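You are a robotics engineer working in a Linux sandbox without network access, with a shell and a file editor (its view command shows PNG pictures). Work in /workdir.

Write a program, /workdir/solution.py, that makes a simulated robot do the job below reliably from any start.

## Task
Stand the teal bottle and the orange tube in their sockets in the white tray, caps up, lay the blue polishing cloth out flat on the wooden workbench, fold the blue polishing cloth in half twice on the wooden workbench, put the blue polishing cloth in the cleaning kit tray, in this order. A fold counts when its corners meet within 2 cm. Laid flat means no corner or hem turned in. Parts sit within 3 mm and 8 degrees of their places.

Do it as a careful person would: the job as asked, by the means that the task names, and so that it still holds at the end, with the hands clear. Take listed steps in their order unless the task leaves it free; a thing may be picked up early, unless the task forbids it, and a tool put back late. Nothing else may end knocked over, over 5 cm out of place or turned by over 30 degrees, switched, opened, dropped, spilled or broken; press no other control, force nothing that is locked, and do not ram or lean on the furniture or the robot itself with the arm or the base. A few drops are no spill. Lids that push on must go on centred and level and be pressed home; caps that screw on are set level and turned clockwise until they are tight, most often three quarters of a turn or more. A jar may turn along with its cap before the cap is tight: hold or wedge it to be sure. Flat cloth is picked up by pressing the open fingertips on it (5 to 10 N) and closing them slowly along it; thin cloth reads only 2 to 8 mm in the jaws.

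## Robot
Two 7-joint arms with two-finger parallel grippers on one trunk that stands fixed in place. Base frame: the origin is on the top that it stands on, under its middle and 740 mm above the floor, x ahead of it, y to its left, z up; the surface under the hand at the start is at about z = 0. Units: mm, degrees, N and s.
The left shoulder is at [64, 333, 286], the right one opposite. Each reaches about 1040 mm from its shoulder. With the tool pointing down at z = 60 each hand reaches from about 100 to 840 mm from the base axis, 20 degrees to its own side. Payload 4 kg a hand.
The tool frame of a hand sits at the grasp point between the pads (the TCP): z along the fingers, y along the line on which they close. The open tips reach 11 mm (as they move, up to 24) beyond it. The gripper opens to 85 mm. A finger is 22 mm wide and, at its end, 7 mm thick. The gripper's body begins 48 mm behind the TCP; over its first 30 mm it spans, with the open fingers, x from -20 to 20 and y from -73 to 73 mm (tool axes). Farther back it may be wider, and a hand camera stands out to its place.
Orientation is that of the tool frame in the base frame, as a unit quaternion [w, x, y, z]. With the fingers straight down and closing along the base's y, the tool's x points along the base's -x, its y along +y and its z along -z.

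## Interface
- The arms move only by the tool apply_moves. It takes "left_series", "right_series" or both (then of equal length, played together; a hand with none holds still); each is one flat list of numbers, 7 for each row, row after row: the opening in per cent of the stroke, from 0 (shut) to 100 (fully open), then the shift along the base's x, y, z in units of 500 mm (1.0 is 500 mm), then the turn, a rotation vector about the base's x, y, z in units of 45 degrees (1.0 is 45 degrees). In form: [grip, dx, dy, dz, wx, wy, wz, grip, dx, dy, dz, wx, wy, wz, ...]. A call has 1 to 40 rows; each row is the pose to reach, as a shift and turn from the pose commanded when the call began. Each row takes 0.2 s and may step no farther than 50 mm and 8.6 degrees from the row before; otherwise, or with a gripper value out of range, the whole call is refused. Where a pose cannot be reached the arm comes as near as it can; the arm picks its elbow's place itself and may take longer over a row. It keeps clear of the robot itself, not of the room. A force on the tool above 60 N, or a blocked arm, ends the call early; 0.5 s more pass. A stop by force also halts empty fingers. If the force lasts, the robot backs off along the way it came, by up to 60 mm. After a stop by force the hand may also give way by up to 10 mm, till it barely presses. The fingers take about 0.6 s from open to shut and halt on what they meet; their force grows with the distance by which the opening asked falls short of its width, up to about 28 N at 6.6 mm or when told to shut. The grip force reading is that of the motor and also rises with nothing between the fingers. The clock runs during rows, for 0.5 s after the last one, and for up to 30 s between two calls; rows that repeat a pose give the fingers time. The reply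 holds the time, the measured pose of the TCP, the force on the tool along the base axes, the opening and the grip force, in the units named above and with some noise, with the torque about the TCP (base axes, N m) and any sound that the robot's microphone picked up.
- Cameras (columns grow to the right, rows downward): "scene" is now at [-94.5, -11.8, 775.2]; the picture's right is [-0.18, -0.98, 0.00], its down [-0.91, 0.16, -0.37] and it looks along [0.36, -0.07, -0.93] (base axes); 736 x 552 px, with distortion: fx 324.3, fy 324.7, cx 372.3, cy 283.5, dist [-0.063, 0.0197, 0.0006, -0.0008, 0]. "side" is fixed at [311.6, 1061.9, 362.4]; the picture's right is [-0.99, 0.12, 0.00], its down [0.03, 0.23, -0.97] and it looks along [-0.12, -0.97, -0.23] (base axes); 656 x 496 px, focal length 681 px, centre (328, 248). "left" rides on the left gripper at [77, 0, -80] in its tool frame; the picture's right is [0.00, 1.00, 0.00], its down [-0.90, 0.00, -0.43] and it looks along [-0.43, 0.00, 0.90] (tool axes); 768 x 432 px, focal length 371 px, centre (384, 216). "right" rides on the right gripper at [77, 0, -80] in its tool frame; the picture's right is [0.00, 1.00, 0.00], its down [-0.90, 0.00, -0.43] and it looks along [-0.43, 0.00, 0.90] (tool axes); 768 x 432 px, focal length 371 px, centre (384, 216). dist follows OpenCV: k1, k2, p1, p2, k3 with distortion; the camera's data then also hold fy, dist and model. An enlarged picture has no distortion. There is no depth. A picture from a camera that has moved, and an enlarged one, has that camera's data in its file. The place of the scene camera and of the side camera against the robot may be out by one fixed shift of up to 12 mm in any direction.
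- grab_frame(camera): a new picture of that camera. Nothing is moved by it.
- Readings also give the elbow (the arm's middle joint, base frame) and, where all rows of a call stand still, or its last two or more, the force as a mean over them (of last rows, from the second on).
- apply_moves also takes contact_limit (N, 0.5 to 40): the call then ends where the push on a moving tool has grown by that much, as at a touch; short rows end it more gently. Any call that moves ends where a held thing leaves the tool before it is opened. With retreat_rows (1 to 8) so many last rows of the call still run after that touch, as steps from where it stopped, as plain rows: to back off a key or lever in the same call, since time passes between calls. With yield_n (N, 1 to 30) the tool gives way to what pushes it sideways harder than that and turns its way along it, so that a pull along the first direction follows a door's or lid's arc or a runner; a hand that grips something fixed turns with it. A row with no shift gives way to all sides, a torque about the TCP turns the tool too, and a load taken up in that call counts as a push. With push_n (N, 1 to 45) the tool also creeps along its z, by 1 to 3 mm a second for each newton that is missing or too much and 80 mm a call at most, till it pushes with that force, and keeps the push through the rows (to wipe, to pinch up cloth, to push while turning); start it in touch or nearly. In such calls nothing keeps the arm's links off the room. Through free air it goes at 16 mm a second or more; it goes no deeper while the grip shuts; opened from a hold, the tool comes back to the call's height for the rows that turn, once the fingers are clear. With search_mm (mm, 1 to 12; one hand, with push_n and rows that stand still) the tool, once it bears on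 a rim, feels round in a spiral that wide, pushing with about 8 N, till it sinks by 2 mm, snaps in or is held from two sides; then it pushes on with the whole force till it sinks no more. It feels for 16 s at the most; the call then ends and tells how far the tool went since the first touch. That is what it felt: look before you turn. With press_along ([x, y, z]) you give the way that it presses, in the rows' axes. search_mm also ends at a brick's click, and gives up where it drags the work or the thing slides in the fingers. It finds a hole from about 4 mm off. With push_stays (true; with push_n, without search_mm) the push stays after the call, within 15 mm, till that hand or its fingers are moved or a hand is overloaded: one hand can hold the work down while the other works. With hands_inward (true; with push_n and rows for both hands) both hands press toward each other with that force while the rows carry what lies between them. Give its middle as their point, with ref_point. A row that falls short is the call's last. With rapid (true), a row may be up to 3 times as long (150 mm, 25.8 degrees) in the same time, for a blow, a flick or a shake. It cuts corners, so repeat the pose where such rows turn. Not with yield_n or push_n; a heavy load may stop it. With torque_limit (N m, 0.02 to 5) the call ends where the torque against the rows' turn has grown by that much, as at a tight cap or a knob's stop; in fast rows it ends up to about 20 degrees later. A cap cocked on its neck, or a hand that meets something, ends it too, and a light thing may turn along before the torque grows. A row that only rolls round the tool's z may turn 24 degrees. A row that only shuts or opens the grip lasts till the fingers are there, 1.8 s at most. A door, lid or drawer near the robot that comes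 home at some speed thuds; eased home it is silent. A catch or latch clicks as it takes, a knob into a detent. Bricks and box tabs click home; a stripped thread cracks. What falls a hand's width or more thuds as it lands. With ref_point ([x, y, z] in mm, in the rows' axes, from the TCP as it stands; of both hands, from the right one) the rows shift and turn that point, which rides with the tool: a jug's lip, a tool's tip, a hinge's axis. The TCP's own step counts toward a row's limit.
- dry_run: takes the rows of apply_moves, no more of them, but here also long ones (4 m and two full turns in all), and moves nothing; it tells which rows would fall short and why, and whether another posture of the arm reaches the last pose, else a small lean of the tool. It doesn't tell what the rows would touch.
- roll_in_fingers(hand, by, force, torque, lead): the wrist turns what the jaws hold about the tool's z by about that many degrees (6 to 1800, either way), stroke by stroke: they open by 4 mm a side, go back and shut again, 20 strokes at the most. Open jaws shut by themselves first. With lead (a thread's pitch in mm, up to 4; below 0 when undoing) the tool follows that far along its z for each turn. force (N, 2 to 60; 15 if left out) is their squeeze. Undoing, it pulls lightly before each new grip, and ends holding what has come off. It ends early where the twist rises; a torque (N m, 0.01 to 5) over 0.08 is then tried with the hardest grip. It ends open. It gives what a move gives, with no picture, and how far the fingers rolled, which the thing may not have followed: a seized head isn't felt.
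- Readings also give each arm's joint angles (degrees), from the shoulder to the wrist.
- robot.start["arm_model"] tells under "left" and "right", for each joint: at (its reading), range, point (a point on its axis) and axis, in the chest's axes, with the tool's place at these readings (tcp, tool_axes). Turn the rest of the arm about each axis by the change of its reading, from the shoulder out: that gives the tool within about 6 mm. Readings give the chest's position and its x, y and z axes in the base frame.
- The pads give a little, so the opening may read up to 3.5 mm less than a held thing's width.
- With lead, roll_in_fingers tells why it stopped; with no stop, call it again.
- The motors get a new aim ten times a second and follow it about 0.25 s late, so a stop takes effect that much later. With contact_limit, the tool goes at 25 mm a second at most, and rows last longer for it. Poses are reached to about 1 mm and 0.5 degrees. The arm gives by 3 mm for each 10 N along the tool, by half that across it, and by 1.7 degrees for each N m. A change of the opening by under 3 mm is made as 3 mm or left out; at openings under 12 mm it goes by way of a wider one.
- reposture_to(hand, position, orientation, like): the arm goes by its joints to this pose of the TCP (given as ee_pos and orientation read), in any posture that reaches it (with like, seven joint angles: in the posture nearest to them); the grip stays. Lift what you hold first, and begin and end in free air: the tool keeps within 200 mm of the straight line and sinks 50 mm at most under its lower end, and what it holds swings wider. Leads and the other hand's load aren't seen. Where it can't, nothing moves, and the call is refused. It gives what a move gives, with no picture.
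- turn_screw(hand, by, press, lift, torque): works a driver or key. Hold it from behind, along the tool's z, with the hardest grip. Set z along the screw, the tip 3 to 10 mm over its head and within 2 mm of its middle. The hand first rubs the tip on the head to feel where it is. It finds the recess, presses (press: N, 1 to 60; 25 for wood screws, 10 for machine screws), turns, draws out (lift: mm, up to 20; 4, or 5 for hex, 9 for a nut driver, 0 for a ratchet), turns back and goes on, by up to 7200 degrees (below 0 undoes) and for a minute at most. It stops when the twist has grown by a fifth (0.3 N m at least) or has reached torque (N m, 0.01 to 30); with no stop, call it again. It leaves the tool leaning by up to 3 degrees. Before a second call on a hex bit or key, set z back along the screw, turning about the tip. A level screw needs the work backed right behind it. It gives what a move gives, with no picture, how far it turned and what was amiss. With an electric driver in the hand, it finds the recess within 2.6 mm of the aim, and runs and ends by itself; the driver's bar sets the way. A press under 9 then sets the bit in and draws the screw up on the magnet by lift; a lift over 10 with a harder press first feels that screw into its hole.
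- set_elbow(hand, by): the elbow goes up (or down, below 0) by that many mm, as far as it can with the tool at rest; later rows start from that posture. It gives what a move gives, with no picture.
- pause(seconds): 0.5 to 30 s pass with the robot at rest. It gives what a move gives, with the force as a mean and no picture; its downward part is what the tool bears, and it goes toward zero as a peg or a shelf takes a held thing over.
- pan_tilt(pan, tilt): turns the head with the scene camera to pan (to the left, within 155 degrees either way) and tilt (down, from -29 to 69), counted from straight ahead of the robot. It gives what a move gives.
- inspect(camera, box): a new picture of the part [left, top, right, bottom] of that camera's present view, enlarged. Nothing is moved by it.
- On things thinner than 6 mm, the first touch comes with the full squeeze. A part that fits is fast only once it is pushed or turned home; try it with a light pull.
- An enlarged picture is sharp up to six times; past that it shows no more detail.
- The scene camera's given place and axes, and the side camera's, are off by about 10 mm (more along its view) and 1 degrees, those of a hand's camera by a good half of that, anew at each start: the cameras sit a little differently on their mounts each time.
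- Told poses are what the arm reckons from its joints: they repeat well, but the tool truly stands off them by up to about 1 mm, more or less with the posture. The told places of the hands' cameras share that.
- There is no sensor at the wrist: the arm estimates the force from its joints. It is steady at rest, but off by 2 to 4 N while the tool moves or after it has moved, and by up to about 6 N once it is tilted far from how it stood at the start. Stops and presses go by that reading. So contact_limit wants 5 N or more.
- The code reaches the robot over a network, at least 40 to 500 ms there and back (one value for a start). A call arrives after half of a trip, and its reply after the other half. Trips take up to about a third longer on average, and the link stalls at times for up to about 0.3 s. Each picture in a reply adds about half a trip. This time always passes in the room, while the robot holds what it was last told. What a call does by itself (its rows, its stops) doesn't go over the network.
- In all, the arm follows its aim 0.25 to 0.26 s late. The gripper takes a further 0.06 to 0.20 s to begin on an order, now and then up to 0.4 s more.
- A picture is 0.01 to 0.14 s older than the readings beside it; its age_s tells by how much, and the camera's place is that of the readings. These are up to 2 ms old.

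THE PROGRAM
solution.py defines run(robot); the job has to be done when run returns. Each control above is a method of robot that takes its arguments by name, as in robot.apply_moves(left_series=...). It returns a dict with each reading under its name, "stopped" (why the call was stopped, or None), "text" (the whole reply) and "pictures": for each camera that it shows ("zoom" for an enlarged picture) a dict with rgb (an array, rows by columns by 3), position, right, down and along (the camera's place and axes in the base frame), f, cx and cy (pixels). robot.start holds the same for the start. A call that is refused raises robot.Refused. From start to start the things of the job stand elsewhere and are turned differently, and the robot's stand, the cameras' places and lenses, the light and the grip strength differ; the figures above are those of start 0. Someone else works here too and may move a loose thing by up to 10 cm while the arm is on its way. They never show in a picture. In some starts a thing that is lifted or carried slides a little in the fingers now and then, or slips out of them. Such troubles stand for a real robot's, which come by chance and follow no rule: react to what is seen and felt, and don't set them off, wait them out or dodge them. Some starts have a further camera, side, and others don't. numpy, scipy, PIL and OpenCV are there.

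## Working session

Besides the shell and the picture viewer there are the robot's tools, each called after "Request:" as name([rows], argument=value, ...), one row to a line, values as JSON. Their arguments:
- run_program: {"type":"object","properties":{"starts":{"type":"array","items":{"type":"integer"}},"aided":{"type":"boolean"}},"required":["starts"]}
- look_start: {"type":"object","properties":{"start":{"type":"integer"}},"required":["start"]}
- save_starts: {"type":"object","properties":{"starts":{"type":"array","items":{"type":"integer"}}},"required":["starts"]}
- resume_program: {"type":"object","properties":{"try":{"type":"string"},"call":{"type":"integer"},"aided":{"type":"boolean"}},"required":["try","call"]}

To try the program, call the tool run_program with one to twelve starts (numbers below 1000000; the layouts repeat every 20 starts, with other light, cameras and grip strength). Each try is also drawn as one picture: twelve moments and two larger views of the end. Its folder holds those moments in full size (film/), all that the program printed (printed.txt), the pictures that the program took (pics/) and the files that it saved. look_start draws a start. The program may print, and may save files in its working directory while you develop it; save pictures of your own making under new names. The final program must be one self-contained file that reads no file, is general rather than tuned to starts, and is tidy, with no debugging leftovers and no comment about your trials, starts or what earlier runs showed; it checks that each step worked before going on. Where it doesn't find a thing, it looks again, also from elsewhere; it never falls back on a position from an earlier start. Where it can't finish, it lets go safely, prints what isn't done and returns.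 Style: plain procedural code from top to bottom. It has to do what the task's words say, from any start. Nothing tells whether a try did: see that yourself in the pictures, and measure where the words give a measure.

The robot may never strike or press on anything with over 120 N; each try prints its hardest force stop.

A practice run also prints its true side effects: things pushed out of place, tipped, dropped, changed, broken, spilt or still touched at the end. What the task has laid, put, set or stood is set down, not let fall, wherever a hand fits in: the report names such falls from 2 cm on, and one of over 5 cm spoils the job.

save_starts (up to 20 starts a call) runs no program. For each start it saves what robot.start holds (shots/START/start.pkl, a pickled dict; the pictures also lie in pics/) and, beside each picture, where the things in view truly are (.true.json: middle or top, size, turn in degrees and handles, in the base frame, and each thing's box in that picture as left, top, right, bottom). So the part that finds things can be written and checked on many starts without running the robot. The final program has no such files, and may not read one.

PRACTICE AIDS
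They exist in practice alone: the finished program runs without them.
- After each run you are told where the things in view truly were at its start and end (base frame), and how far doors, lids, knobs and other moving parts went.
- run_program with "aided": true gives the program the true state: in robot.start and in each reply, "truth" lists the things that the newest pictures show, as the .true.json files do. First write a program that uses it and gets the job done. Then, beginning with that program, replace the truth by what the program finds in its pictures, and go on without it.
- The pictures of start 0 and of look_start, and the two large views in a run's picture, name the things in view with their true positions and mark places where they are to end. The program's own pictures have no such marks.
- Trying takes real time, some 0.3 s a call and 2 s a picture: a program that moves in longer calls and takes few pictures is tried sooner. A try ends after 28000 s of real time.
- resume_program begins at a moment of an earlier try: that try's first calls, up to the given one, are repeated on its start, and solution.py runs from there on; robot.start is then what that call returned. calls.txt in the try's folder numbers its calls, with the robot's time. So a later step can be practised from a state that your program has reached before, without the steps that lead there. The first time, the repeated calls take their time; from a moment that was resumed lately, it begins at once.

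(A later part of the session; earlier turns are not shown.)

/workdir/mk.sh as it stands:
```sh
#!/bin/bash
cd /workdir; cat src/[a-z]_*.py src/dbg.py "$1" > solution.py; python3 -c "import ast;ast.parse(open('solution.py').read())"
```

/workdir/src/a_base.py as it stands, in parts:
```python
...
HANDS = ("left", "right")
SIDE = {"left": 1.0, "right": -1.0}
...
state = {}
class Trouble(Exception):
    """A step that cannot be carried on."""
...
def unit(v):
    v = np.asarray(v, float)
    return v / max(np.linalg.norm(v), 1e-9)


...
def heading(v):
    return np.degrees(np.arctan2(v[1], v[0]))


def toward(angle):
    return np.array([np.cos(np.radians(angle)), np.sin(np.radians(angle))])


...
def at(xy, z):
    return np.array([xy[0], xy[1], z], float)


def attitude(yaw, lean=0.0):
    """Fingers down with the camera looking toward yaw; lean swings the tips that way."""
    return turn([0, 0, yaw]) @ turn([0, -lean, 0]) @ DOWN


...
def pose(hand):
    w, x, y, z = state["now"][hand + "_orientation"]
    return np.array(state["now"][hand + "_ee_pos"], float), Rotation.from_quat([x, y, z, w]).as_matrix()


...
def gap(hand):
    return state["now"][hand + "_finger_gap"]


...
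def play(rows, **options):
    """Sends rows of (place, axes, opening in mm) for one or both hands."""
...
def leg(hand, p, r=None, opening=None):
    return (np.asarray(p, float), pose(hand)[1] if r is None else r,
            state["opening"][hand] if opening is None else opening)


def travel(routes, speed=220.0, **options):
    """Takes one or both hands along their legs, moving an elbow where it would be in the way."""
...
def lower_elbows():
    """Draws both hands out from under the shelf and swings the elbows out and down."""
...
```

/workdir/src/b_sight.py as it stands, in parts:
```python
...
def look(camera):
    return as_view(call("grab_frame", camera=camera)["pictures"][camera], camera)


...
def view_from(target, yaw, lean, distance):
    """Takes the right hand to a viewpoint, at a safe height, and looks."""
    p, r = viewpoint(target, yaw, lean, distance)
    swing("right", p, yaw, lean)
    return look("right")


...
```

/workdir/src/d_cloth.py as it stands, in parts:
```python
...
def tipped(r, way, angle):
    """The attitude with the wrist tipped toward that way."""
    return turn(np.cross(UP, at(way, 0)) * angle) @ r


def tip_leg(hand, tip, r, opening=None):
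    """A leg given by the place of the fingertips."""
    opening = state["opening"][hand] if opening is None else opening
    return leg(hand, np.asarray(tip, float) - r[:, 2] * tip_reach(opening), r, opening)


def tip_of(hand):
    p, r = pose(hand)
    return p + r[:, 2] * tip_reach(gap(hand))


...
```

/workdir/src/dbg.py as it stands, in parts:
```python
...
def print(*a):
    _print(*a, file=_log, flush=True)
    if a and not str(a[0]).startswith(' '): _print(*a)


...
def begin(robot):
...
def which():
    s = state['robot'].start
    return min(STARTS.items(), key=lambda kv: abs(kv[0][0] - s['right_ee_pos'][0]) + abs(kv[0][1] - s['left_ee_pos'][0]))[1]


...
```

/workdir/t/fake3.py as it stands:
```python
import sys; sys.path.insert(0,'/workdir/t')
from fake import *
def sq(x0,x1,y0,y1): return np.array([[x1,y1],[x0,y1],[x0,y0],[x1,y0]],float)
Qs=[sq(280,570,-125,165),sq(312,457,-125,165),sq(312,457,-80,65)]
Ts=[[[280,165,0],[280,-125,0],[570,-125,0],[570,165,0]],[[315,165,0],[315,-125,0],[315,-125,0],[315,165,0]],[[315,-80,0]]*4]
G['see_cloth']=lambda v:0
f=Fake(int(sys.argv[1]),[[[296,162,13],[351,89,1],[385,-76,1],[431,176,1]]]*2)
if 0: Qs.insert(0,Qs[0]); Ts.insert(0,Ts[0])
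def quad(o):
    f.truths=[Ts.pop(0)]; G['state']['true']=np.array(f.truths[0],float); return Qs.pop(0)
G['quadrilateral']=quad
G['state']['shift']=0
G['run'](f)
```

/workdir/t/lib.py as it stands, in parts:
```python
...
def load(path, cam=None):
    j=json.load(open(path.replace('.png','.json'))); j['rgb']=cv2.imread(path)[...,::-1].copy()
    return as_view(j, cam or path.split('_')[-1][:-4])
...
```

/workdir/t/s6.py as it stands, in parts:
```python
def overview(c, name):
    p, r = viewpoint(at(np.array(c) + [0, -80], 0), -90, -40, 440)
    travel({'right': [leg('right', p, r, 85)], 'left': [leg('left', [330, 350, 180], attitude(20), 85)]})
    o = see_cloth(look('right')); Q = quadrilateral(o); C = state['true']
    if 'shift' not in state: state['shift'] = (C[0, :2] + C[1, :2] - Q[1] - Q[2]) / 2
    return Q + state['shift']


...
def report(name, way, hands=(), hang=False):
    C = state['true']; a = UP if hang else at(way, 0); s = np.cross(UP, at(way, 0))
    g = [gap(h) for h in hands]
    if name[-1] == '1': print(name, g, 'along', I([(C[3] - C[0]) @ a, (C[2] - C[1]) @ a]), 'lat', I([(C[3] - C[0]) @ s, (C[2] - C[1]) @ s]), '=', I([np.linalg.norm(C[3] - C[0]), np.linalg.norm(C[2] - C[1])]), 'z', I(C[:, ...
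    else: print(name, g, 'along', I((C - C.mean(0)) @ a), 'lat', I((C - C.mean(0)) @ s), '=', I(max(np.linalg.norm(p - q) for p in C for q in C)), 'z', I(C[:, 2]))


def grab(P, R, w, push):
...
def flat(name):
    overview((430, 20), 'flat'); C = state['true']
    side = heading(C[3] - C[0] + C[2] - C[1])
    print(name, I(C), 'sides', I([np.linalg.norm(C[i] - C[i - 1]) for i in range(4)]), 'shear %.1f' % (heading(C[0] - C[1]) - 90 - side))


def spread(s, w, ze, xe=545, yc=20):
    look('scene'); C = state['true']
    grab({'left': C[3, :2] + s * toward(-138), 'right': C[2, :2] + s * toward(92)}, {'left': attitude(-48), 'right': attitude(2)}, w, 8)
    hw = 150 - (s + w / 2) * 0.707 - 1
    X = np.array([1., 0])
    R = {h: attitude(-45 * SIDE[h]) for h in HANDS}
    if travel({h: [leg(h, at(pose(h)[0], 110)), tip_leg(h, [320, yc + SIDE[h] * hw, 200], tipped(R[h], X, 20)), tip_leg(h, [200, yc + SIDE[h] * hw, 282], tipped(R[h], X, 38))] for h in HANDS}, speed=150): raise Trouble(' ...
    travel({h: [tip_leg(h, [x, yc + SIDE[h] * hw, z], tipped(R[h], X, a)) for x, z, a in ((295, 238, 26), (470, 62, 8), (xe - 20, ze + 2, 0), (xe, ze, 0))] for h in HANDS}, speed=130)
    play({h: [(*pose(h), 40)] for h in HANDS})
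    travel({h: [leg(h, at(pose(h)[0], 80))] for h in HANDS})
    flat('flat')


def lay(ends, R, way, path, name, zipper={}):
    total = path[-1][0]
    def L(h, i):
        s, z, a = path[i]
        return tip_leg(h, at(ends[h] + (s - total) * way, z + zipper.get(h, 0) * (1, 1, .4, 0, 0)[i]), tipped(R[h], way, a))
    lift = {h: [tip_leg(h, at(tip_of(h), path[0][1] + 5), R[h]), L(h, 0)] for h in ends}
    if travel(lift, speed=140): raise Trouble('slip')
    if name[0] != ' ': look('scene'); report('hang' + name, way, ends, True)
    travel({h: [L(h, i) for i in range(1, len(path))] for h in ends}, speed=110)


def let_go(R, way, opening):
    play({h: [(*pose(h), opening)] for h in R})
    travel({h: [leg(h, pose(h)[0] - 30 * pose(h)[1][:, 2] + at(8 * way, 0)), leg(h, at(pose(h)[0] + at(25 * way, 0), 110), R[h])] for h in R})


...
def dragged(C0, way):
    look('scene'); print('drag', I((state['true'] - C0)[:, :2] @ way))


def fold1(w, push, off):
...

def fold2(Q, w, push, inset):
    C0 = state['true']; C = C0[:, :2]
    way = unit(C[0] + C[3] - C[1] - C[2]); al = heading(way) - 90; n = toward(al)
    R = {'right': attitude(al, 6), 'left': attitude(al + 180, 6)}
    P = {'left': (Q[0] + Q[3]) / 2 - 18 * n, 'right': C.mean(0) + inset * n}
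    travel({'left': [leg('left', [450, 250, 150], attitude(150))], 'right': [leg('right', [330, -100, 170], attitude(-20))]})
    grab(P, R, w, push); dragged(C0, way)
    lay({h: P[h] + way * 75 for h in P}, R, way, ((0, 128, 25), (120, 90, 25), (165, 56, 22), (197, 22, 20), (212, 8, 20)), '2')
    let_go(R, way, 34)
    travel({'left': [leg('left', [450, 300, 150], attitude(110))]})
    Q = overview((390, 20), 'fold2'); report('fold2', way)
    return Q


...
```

```bash
cd /workdir; grep -n -A22 'def square\|def pull\|def unskew\|def diag' t/s5.py | head -50; sed -n '/^def run/,$p' t/s5.py; for d in runs/019_*; do echo $d; grep -v '^ ' $d/log.txt | grep  '^V\|^flat\|^sq\|^fold1\|^hang1\|^pull\|^diag' | cut -c1-170; done
```

```text
def run(robot):
    begin(robot)
    i = ORDER.index(which())
    dirn = -1 if i % 3 == 2 else 1
    v = (i % 4 == 1, (.5, 1)[i // 6], ((60, 70)[i % 2], 10, dirn, ('noz', 'zon')[i // 2 % 2]), (dirn,) + ((42, 66, 10), (48, 78, 10))[i // 3 % 2])
    print('V', v)
    lower_elbows()
    try:
        spread(7, 54, 24)
        if v[0]: unshear((10, 16, 22)[i // 4], 5)
        Q = fold1(44, 9, v[1])
        Q = fold2(Q, *v[2])
        to_tray(Q, *v[3], np.array([340., -353]))
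    except Trouble as e:
        print('TROUBLE', e)
runs/019_start0
V (False, 0.5, (60, 10, 1, 'noz'), (1, 42, 66, 10))
flat 291 178 1 286 -111 7 567 -124 1 570 156 1 sides 280 289 281 280 shear 2.6
fold1 [] along 10 -29 lat 4 4 = 11 29 z 12 8 8 9
runs/019_start1
V (True, 0.5, (70, 10, 1, 'noz'), (1, 42, 66, 10))
flat 296 183 1 286 -104 7 566 -121 1 574 157 2 sides 279 287 281 278 shear 2.4
pulled 298 185 1 282 -108 2 566 -122 1 591 162 1
fold1 [] along 9 -27 lat 7 9 = 11 28 z 11 6 7 8
runs/019_start10
V (True, 1, (70, 10, 1, 'noz'), (1, 48, 78, 10))
flat 295 181 1 286 -106 7 565 -123 1 574 156 2 sides 280 287 280 279 shear 2.5
pulled 308 193 1 299 -95 6 578 -116 1 599 169 1
fold1 [] along 6 -28 lat 3 4 = 7 29 z 10 8 8 7
runs/019_start11
V (False, 1, (60, 10, 1, 'zon'), (1, 48, 78, 10))
flat 291 177 1 286 -112 7 566 -124 1 571 156 1 sides 281 289 280 280 shear 2.4
fold1 [] along 10 -28 lat 5 5 = 11 29 z 11 8 8 8
runs/019_start12
V (False, 1, (70, 10, -1, 'zon'), (-1, 48, 78, 10))
flat 290 178 2 284 -111 7 564 -122 1 570 156 1 sides 281 289 280 278 shear 2.2
fold1 [] along 10 -28 lat 5 4 = 11 29 z 12 7 7 8
runs/019_start2
V (False, 0.5, (60, 10, -1, 'zon'), (-1, 42, 66, 10))
flat 288 181 5 282 -108 7 565 -123 1 567 159 1 sides 280 289 283 282 shear 2.6
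fold1 [] along 10 -28 lat 3 4 = 12 28 z 14 7 6 9
runs/019_start4
V (False, 0.5, (70, 10, 1, 'zon'), (1, 48, 78, 10))
flat 292 178 1 285 -110 7 566 -124 1 572 156 1 sides 281 288 281 280 shear 2.3
fold1 [] along 9 -28 lat 4 4 = 10 28 z 12 7 8 9
runs/019_start5
V (False, 0.5, (60, 10, 1, 'noz'), (1, 48, 78, 10))
flat 289 175 1 286 -112 7 570 -123 1 575 154 1 sides 287 287 284 277 shear 2.6
fold1 [] along 3 -27 lat 1 4 = 4 27 z 19 7 6 16
runs/019_start6
V (True, 0.5, (70, 10, -1, 'noz'), (-1, 48, 78, 10))
flat 292 187 1 281 -102 6 557 -123 12 568 157 2 sides 278 289 277 280 shear 3.1
pulled 297 184 1 270 -112 3 560 -122 11 591 167 1
fold1 [] along 7 8 lat -37 -10 = 38 14 z 9 9 3 1
runs/019_start7
V (False, 1, (60, 10, 1, 'zon'), (1, 42, 66, 10))
flat 290 177 1 286 -111 7 568 -123 1 573 155 1 sides 284 288 282 278 shear 2.6
fold1 [] along 13 -28 lat 4 4 = 14 29 z 20 8 8 15
runs/019_start8
V (False, 1, (70, 10, 1, 'zon'), (1, 42, 66, 10))
flat 296 184 4 284 -103 7 568 -126 1 572 157 2 sides 277 287 285 283 shear 2.7
fold1 [] along 10 -28 lat 5 7 = 12 28 z 16 9 9 10
runs/019_start9
V (False, 1, (60, 10, -1, 'noz'), (-1, 42, 66, 10))
flat 293 178 1 286 -110 7 566 -124 1 572 156 1 sides 280 288 280 280 shear 2.3
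fold1 [] along 3 -29 lat 1 4 = 4 30 z 11 8 8 9
```

```bash
cd /workdir; for d in runs/020_*; do grep -v '^ ' $d/log.txt | grep  '^flat' | cut -c1-170; done; python3 - <<'E'
import json,glob
j=json.load(open(glob.glob('/workdir/shots/0/pics/*scene.true.json')[0]))
for c in (j if isinstance(j,list) else j.get('things',j)):
    if 'cloth' not in c['name']: print(c)
E
```

```text
flat 293 183 1 283 -104 7 567 -125 1 573 157 1 sides 281 287 285 282 shear 2.8
flat 294 180 1 287 -107 7 566 -123 1 574 157 1 sides 281 287 280 280 shear 2.6
flat 294 179 1 289 -108 7 572 -123 1 570 157 2 sides 277 287 283 280 shear 2.8
flat 292 178 1 286 -110 7 568 -122 1 572 157 1 sides 281 288 282 279 shear 2.2
flat 288 176 1 283 -113 7 566 -124 1 567 156 1 sides 280 289 283 280 shear 2.2
flat 292 187 3 281 -104 7 558 -124 12 567 157 2 sides 277 291 278 281 shear 3.0
flat 293 188 1 282 -102 7 562 -125 1 567 158 2 sides 276 290 281 283 shear 3.3
flat 291 176 1 287 -112 6 568 -124 1 569 156 1 sides 279 288 281 280 shear 2.5
flat 293 187 2 281 -102 6 560 -125 11 567 157 1 sides 276 289 280 282 shear 3.1
flat 289 174 3 288 -115 7 574 -125 1 569 155 1 sides 281 289 286 280 shear 2.7
flat 294 183 3 285 -103 7 567 -123 1 571 157 3 sides 278 286 283 280 shear 2.9
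flat 290 184 2 283 -106 7 561 -124 11 568 159 1 sides 279 290 279 283 shear 3.0
{'name': 'teal mist bottle', 'centre': [478.0, -210.0, 16.0], 'size': [32.0, 32.0, 108.0], 'yaw': -84.0, 'tilt': 90, 'foot_top_z': [0.0, 32.0], 'box': [393, 174, 412, 208]}
{'name': 'orange swab tube', 'centre': [330.0, -205.0, 9.0], 'size': [19.0, 19.0, 64.0], 'yaw': 0.0, 'tilt': 89, 'foot_top_z': [0.0, 19.0], 'box': [399, 231, 423, 241]}
{'name': 'wooden workbench', 'top': [339.0, -135.0, 0.0], 'size': [1580.0, 798.0], 'yaw': 90.0}
{'name': 'cleaning kit tray', 'top': [340.0, -353.0, 4.0], 'size': [198.0, 200.0], 'yaw': 90.0}
{'name': 'cleaning kit tray', 'centre': [340.0, -385.0, 15.0], 'size': [270.0, 210.0, 30.0], 'yaw': -90.0, 'tilt': 0, 'foot_top_z': [0.0, 30.0], 'box': [417, 184, 533, 265]}
```

```bash
cd /workdir; python3 - <<'E'
s=open('t/s6.py').read()
s=s[:s.index('def spread(')]+'''def spread(s, w, ze, twist, xe=545, yc=20):
    look('scene'); C = state['true']
    k = twist / 45
    spot = C[2, :2] + (4.95 + 3 * k) * toward(47) + (4.95 + 5 * k) * toward(137)
    grab({'left': C[3, :2] + s * toward(-138), 'right': spot}, {'left': attitude(-48), 'right': attitude(2 - twist)}, w, 8)
    hw = {'left': 150 - (s + w / 2) * 0.707 - 1, 'right': 150 - (s + w / 2) * 0.707 - 1 - 10 * k}
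    X = np.array([1., 0]); dx = {'left': 0, 'right': 10 * k}
    R = {'left': attitude(-45), 'right': attitude(45 - twist)}
    if travel({h: [leg(h, at(pose(h)[0], 110)), tip_leg(h, [320, yc + SIDE[h] * hw[h], 200], tipped(R[h], X, 20)), tip_leg(h, [200, yc + SIDE[h] * hw[h], 282], tipped(R[h], X, 38))] for h in HANDS}, speed=150): raise Trouble('slip')
    travel({h: [tip_leg(h, [x + dx[h], yc + SIDE[h] * hw[h], z], tipped(R[h], X, a)) for x, z, a in ((295, 238, 26), (470, 62, 8), (xe - 20, ze + 2, 0), (xe, ze, 0))] for h in HANDS}, speed=130)
    play({h: [(*pose(h), 40)] for h in HANDS})
    travel({h: [leg(h, at(pose(h)[0], 80))] for h in HANDS})
    flat('flat')


'''+s[s.index('def lay('):s.index('def fold2(')]+'''def fold2(Q, w, inset, tilt):
    C0 = state['true']; C = C0[:, :2]
    way = unit(C[0] + C[3] - C[1] - C[2]); al = heading(way) - 90; n = toward(al)
    R = {'right': attitude(al, 6), 'left': attitude(al + 180, 6)}
    P = {'left': (Q[0] + Q[3]) / 2 - 18 * n, 'right': (C[0] + C[1]) / 2 - 3 * way + (inset + 3) * n}
    travel({'left': [leg('left', [450, 250, 150], attitude(150))], 'right': [leg('right', [330, -100, 170], attitude(-20))]})
    grab(P, R, w, 10); dragged(C0, way); look('right')
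    lay({h: P[h] + way * 75 for h in P}, R, way, ((0, 134, 25), (120, 94, 25), (165, 58, 25), (197, 23, tilt), (212, 9, tilt)), '2')
    let_go(R, way, 34 - (tilt - 20) * .5)
    travel({'left': [leg('left', [450, 300, 150], attitude(110))]})
    Q = overview((390, 20), 'fold2'); report('fold2', way)
    return Q


def to_tray(Q, mode, w, inset, centre):
    C0 = state['true']
    a, b = Q[0], Q[1]
    al = heading(a - b); u = toward(al + 90)
    P = (a + b) / 2 - inset * u
    r = tipped(attitude(al), u, 4) if mode in 'AB' else attitude(al - 90 * (mode == 'C'))
    travel({'right': [tip_leg('right', at(P, 60), r, w), tip_leg('right', at(P, 14), r, w)]})
    p = pose('right')[0]; shift = at(u, 0) * (mode in 'BE')
    play({'right': [(p + shift * (w - max(o, 8)) / 2, r, o) for o in [w] * 5 + [w * .8, w * .6, w * .4, 13, 0, 0]]}, push_n=10)
    g = gap('right'); dragged(C0, u); look('right')
    tail = 128 if mode == 'C' else 153 - inset - w / 2 + 6
    way = np.array([1., 0]); R = attitude(-90 - 90 * (mode == 'C'))
    def L(x, z, a): return tip_leg('right', at(centre + x * way, z), tipped(R, way, a))
    mid = tip_leg('right', [300, -150, 190], attitude(-90)) if mode == 'C' else tip_leg('right', at(tip_of('right'), tail + 55), r)
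    if travel({'right': [tip_leg('right', at(tip_of('right'), tail + 50), r), mid, L(-160, tail + 55, 22), L(-160, tail + 18, 25)]}, speed=140): raise Trouble('slip')
    look('scene'); look('right'); print(g); report('hang3', way, ['right'], True)
    travel({'right': [L(-65, tail + 10, 25), L(tail - 110, tail * .55, 22), L(tail - 76, 16, 18)]}, speed=110)
    look('scene'); report('laid3', way)
    let_go({'right': R}, way * .3, w * .6)
    view_from(at(centre, 0), -60, -20, 330)
    report('tray', way)


ORDER = [0, 1, 2, 4, 5, 6, 7, 8, 9, 10, 11, 12]


def run(robot):
    begin(robot)
    i = ORDER.index(which())
    v = ((45, 45, 25)[i % 3], (72, (10, 16)[i // 6], (20, 32)[i // 3 % 2]), (('A', 72, 33), ('B', 68, 32), ('C', 66, 10), ('E', 80, 54))[i % 4])
    print('V', v)
    lower_elbows()
    try:
        spread(7, 54, 24, v[0])
        Q = fold1(68, 9, (0, 0))
        Q = fold2(Q, *v[1])
        to_tray(Q, *v[2], np.array([340., -353]))
    except Trouble as e:
        print('TROUBLE', e)
'''
open('t/s7.py','w').write(s)
E
./mk.sh t/s7.py; cat t/fake.py | head -70; cd /tmp; for k in 0 1 2 4 5; do python3 /workdir/t/fake3.py $k 2>&1 | tail -22 | cut -c1-150 | grep -i 'V \|trouble\|error\|tray\|line\|SHORT'; done
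```

```text
"""kinematics-only stand-in robot: checks postures of solution.py offline"""
import sys,pickle,numpy as np
from scipy.spatial.transform import Rotation
G={}; exec(open('/workdir/solution.py').read(),G)
class Fake:
    class Refused(Exception): pass
    def __init__(s,k,truths):
        s.start=pickle.load(open(f'/workdir/shots/{k}/start.pkl','rb')); s.now=dict(s.start); s.truths=truths; s.t=0
    def setq(s,h,q):
        p,r,P,A=G['forward'](h,q); x,y,z,w=Rotation.from_matrix(r).as_quat()
        s.now.update({h+'_joint angles':q,h+'_ee_pos':p,h+'_orientation':[w,x,y,z],h+'_elbow':P[3]})
    def rep(s,dt): s.t+=dt; s.now['time']=s.t; s.now['stopped']=None; s.now['text']=''; return dict(s.now)
    def apply_moves(s,**kw):
        for h in G['HANDS']:
            if h+'_series' in kw:
                rows=np.array(kw[h+'_series']).reshape(-1,7); p,r=G['pose'](h); q=G['joints'](h)
                last=np.zeros(7)
                for x in rows:
                    assert np.linalg.norm(x[1:4]-last[1:4])*500<=50 and np.linalg.norm(G['turn_between'](G['turn'](last[4:]*45),G['turn'](x[4:]*45)))<=8.6,'step'
                    last=x; q=G['follow'](h,q,(p+x[1:4]*500,G['turn'](x[4:]*45)@r))
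                s.setq(h,q); s.now[h+'_finger_gap']=max(2.3,rows[-1,0]*.85)
        return s.rep(len(rows)*.2+.8)
    def set_elbow(s,hand,by): s.setq(hand,G['swung'](hand,G['joints'](hand),by)); return s.rep(2)
    def reposture_to(s,hand,like,**k): s.setq(hand,np.array(like)); return s.rep(4)
    def pause(s,seconds): return s.rep(seconds)
    def grab_frame(s,camera):
        c=s.truths[0] if camera!='scene' or len(s.truths)==1 else s.truths.pop(0)
        return {'pictures':{camera:s.start['pictures'][camera]},'truth':[{'name':'blue polishing cloth','own_corners':c,'lies_open':0,'top_z':0}]}
if __name__=='__main__':
    G['run'](Fake(int(sys.argv[1]) if len(sys.argv)>1 else 0,[[[296,162,13],[351,89,1],[385,-76,1],[431,176,1]],[[260,170,0],[260,-130,0],[560,-130,0],[560,170,0]],[[490,170,0],[490,-130,0],[490,-130,0],[490,170,0]]]))
V (45, (72, 10, 20), ('A', 72, 33))
tray [] along 0 0 0 0 lat 0 0 0 0 = 0 z 0 0 0 0
V (45, (72, 10, 20), ('B', 68, 32))
tray [] along 0 0 0 0 lat 0 0 0 0 = 0 z 0 0 0 0
V (25, (72, 10, 20), ('C', 66, 10))
tray [] along 0 0 0 0 lat 0 0 0 0 = 0 z 0 0 0 0
V (45, (72, 10, 32), ('E', 80, 54))
tray [] along 0 0 0 0 lat 0 0 0 0 = 0 z 0 0 0 0
V (45, (72, 10, 32), ('A', 72, 33))
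tray [] along 0 0 0 0 lat 0 0 0 0 = 0 z 0 0 0 0
```

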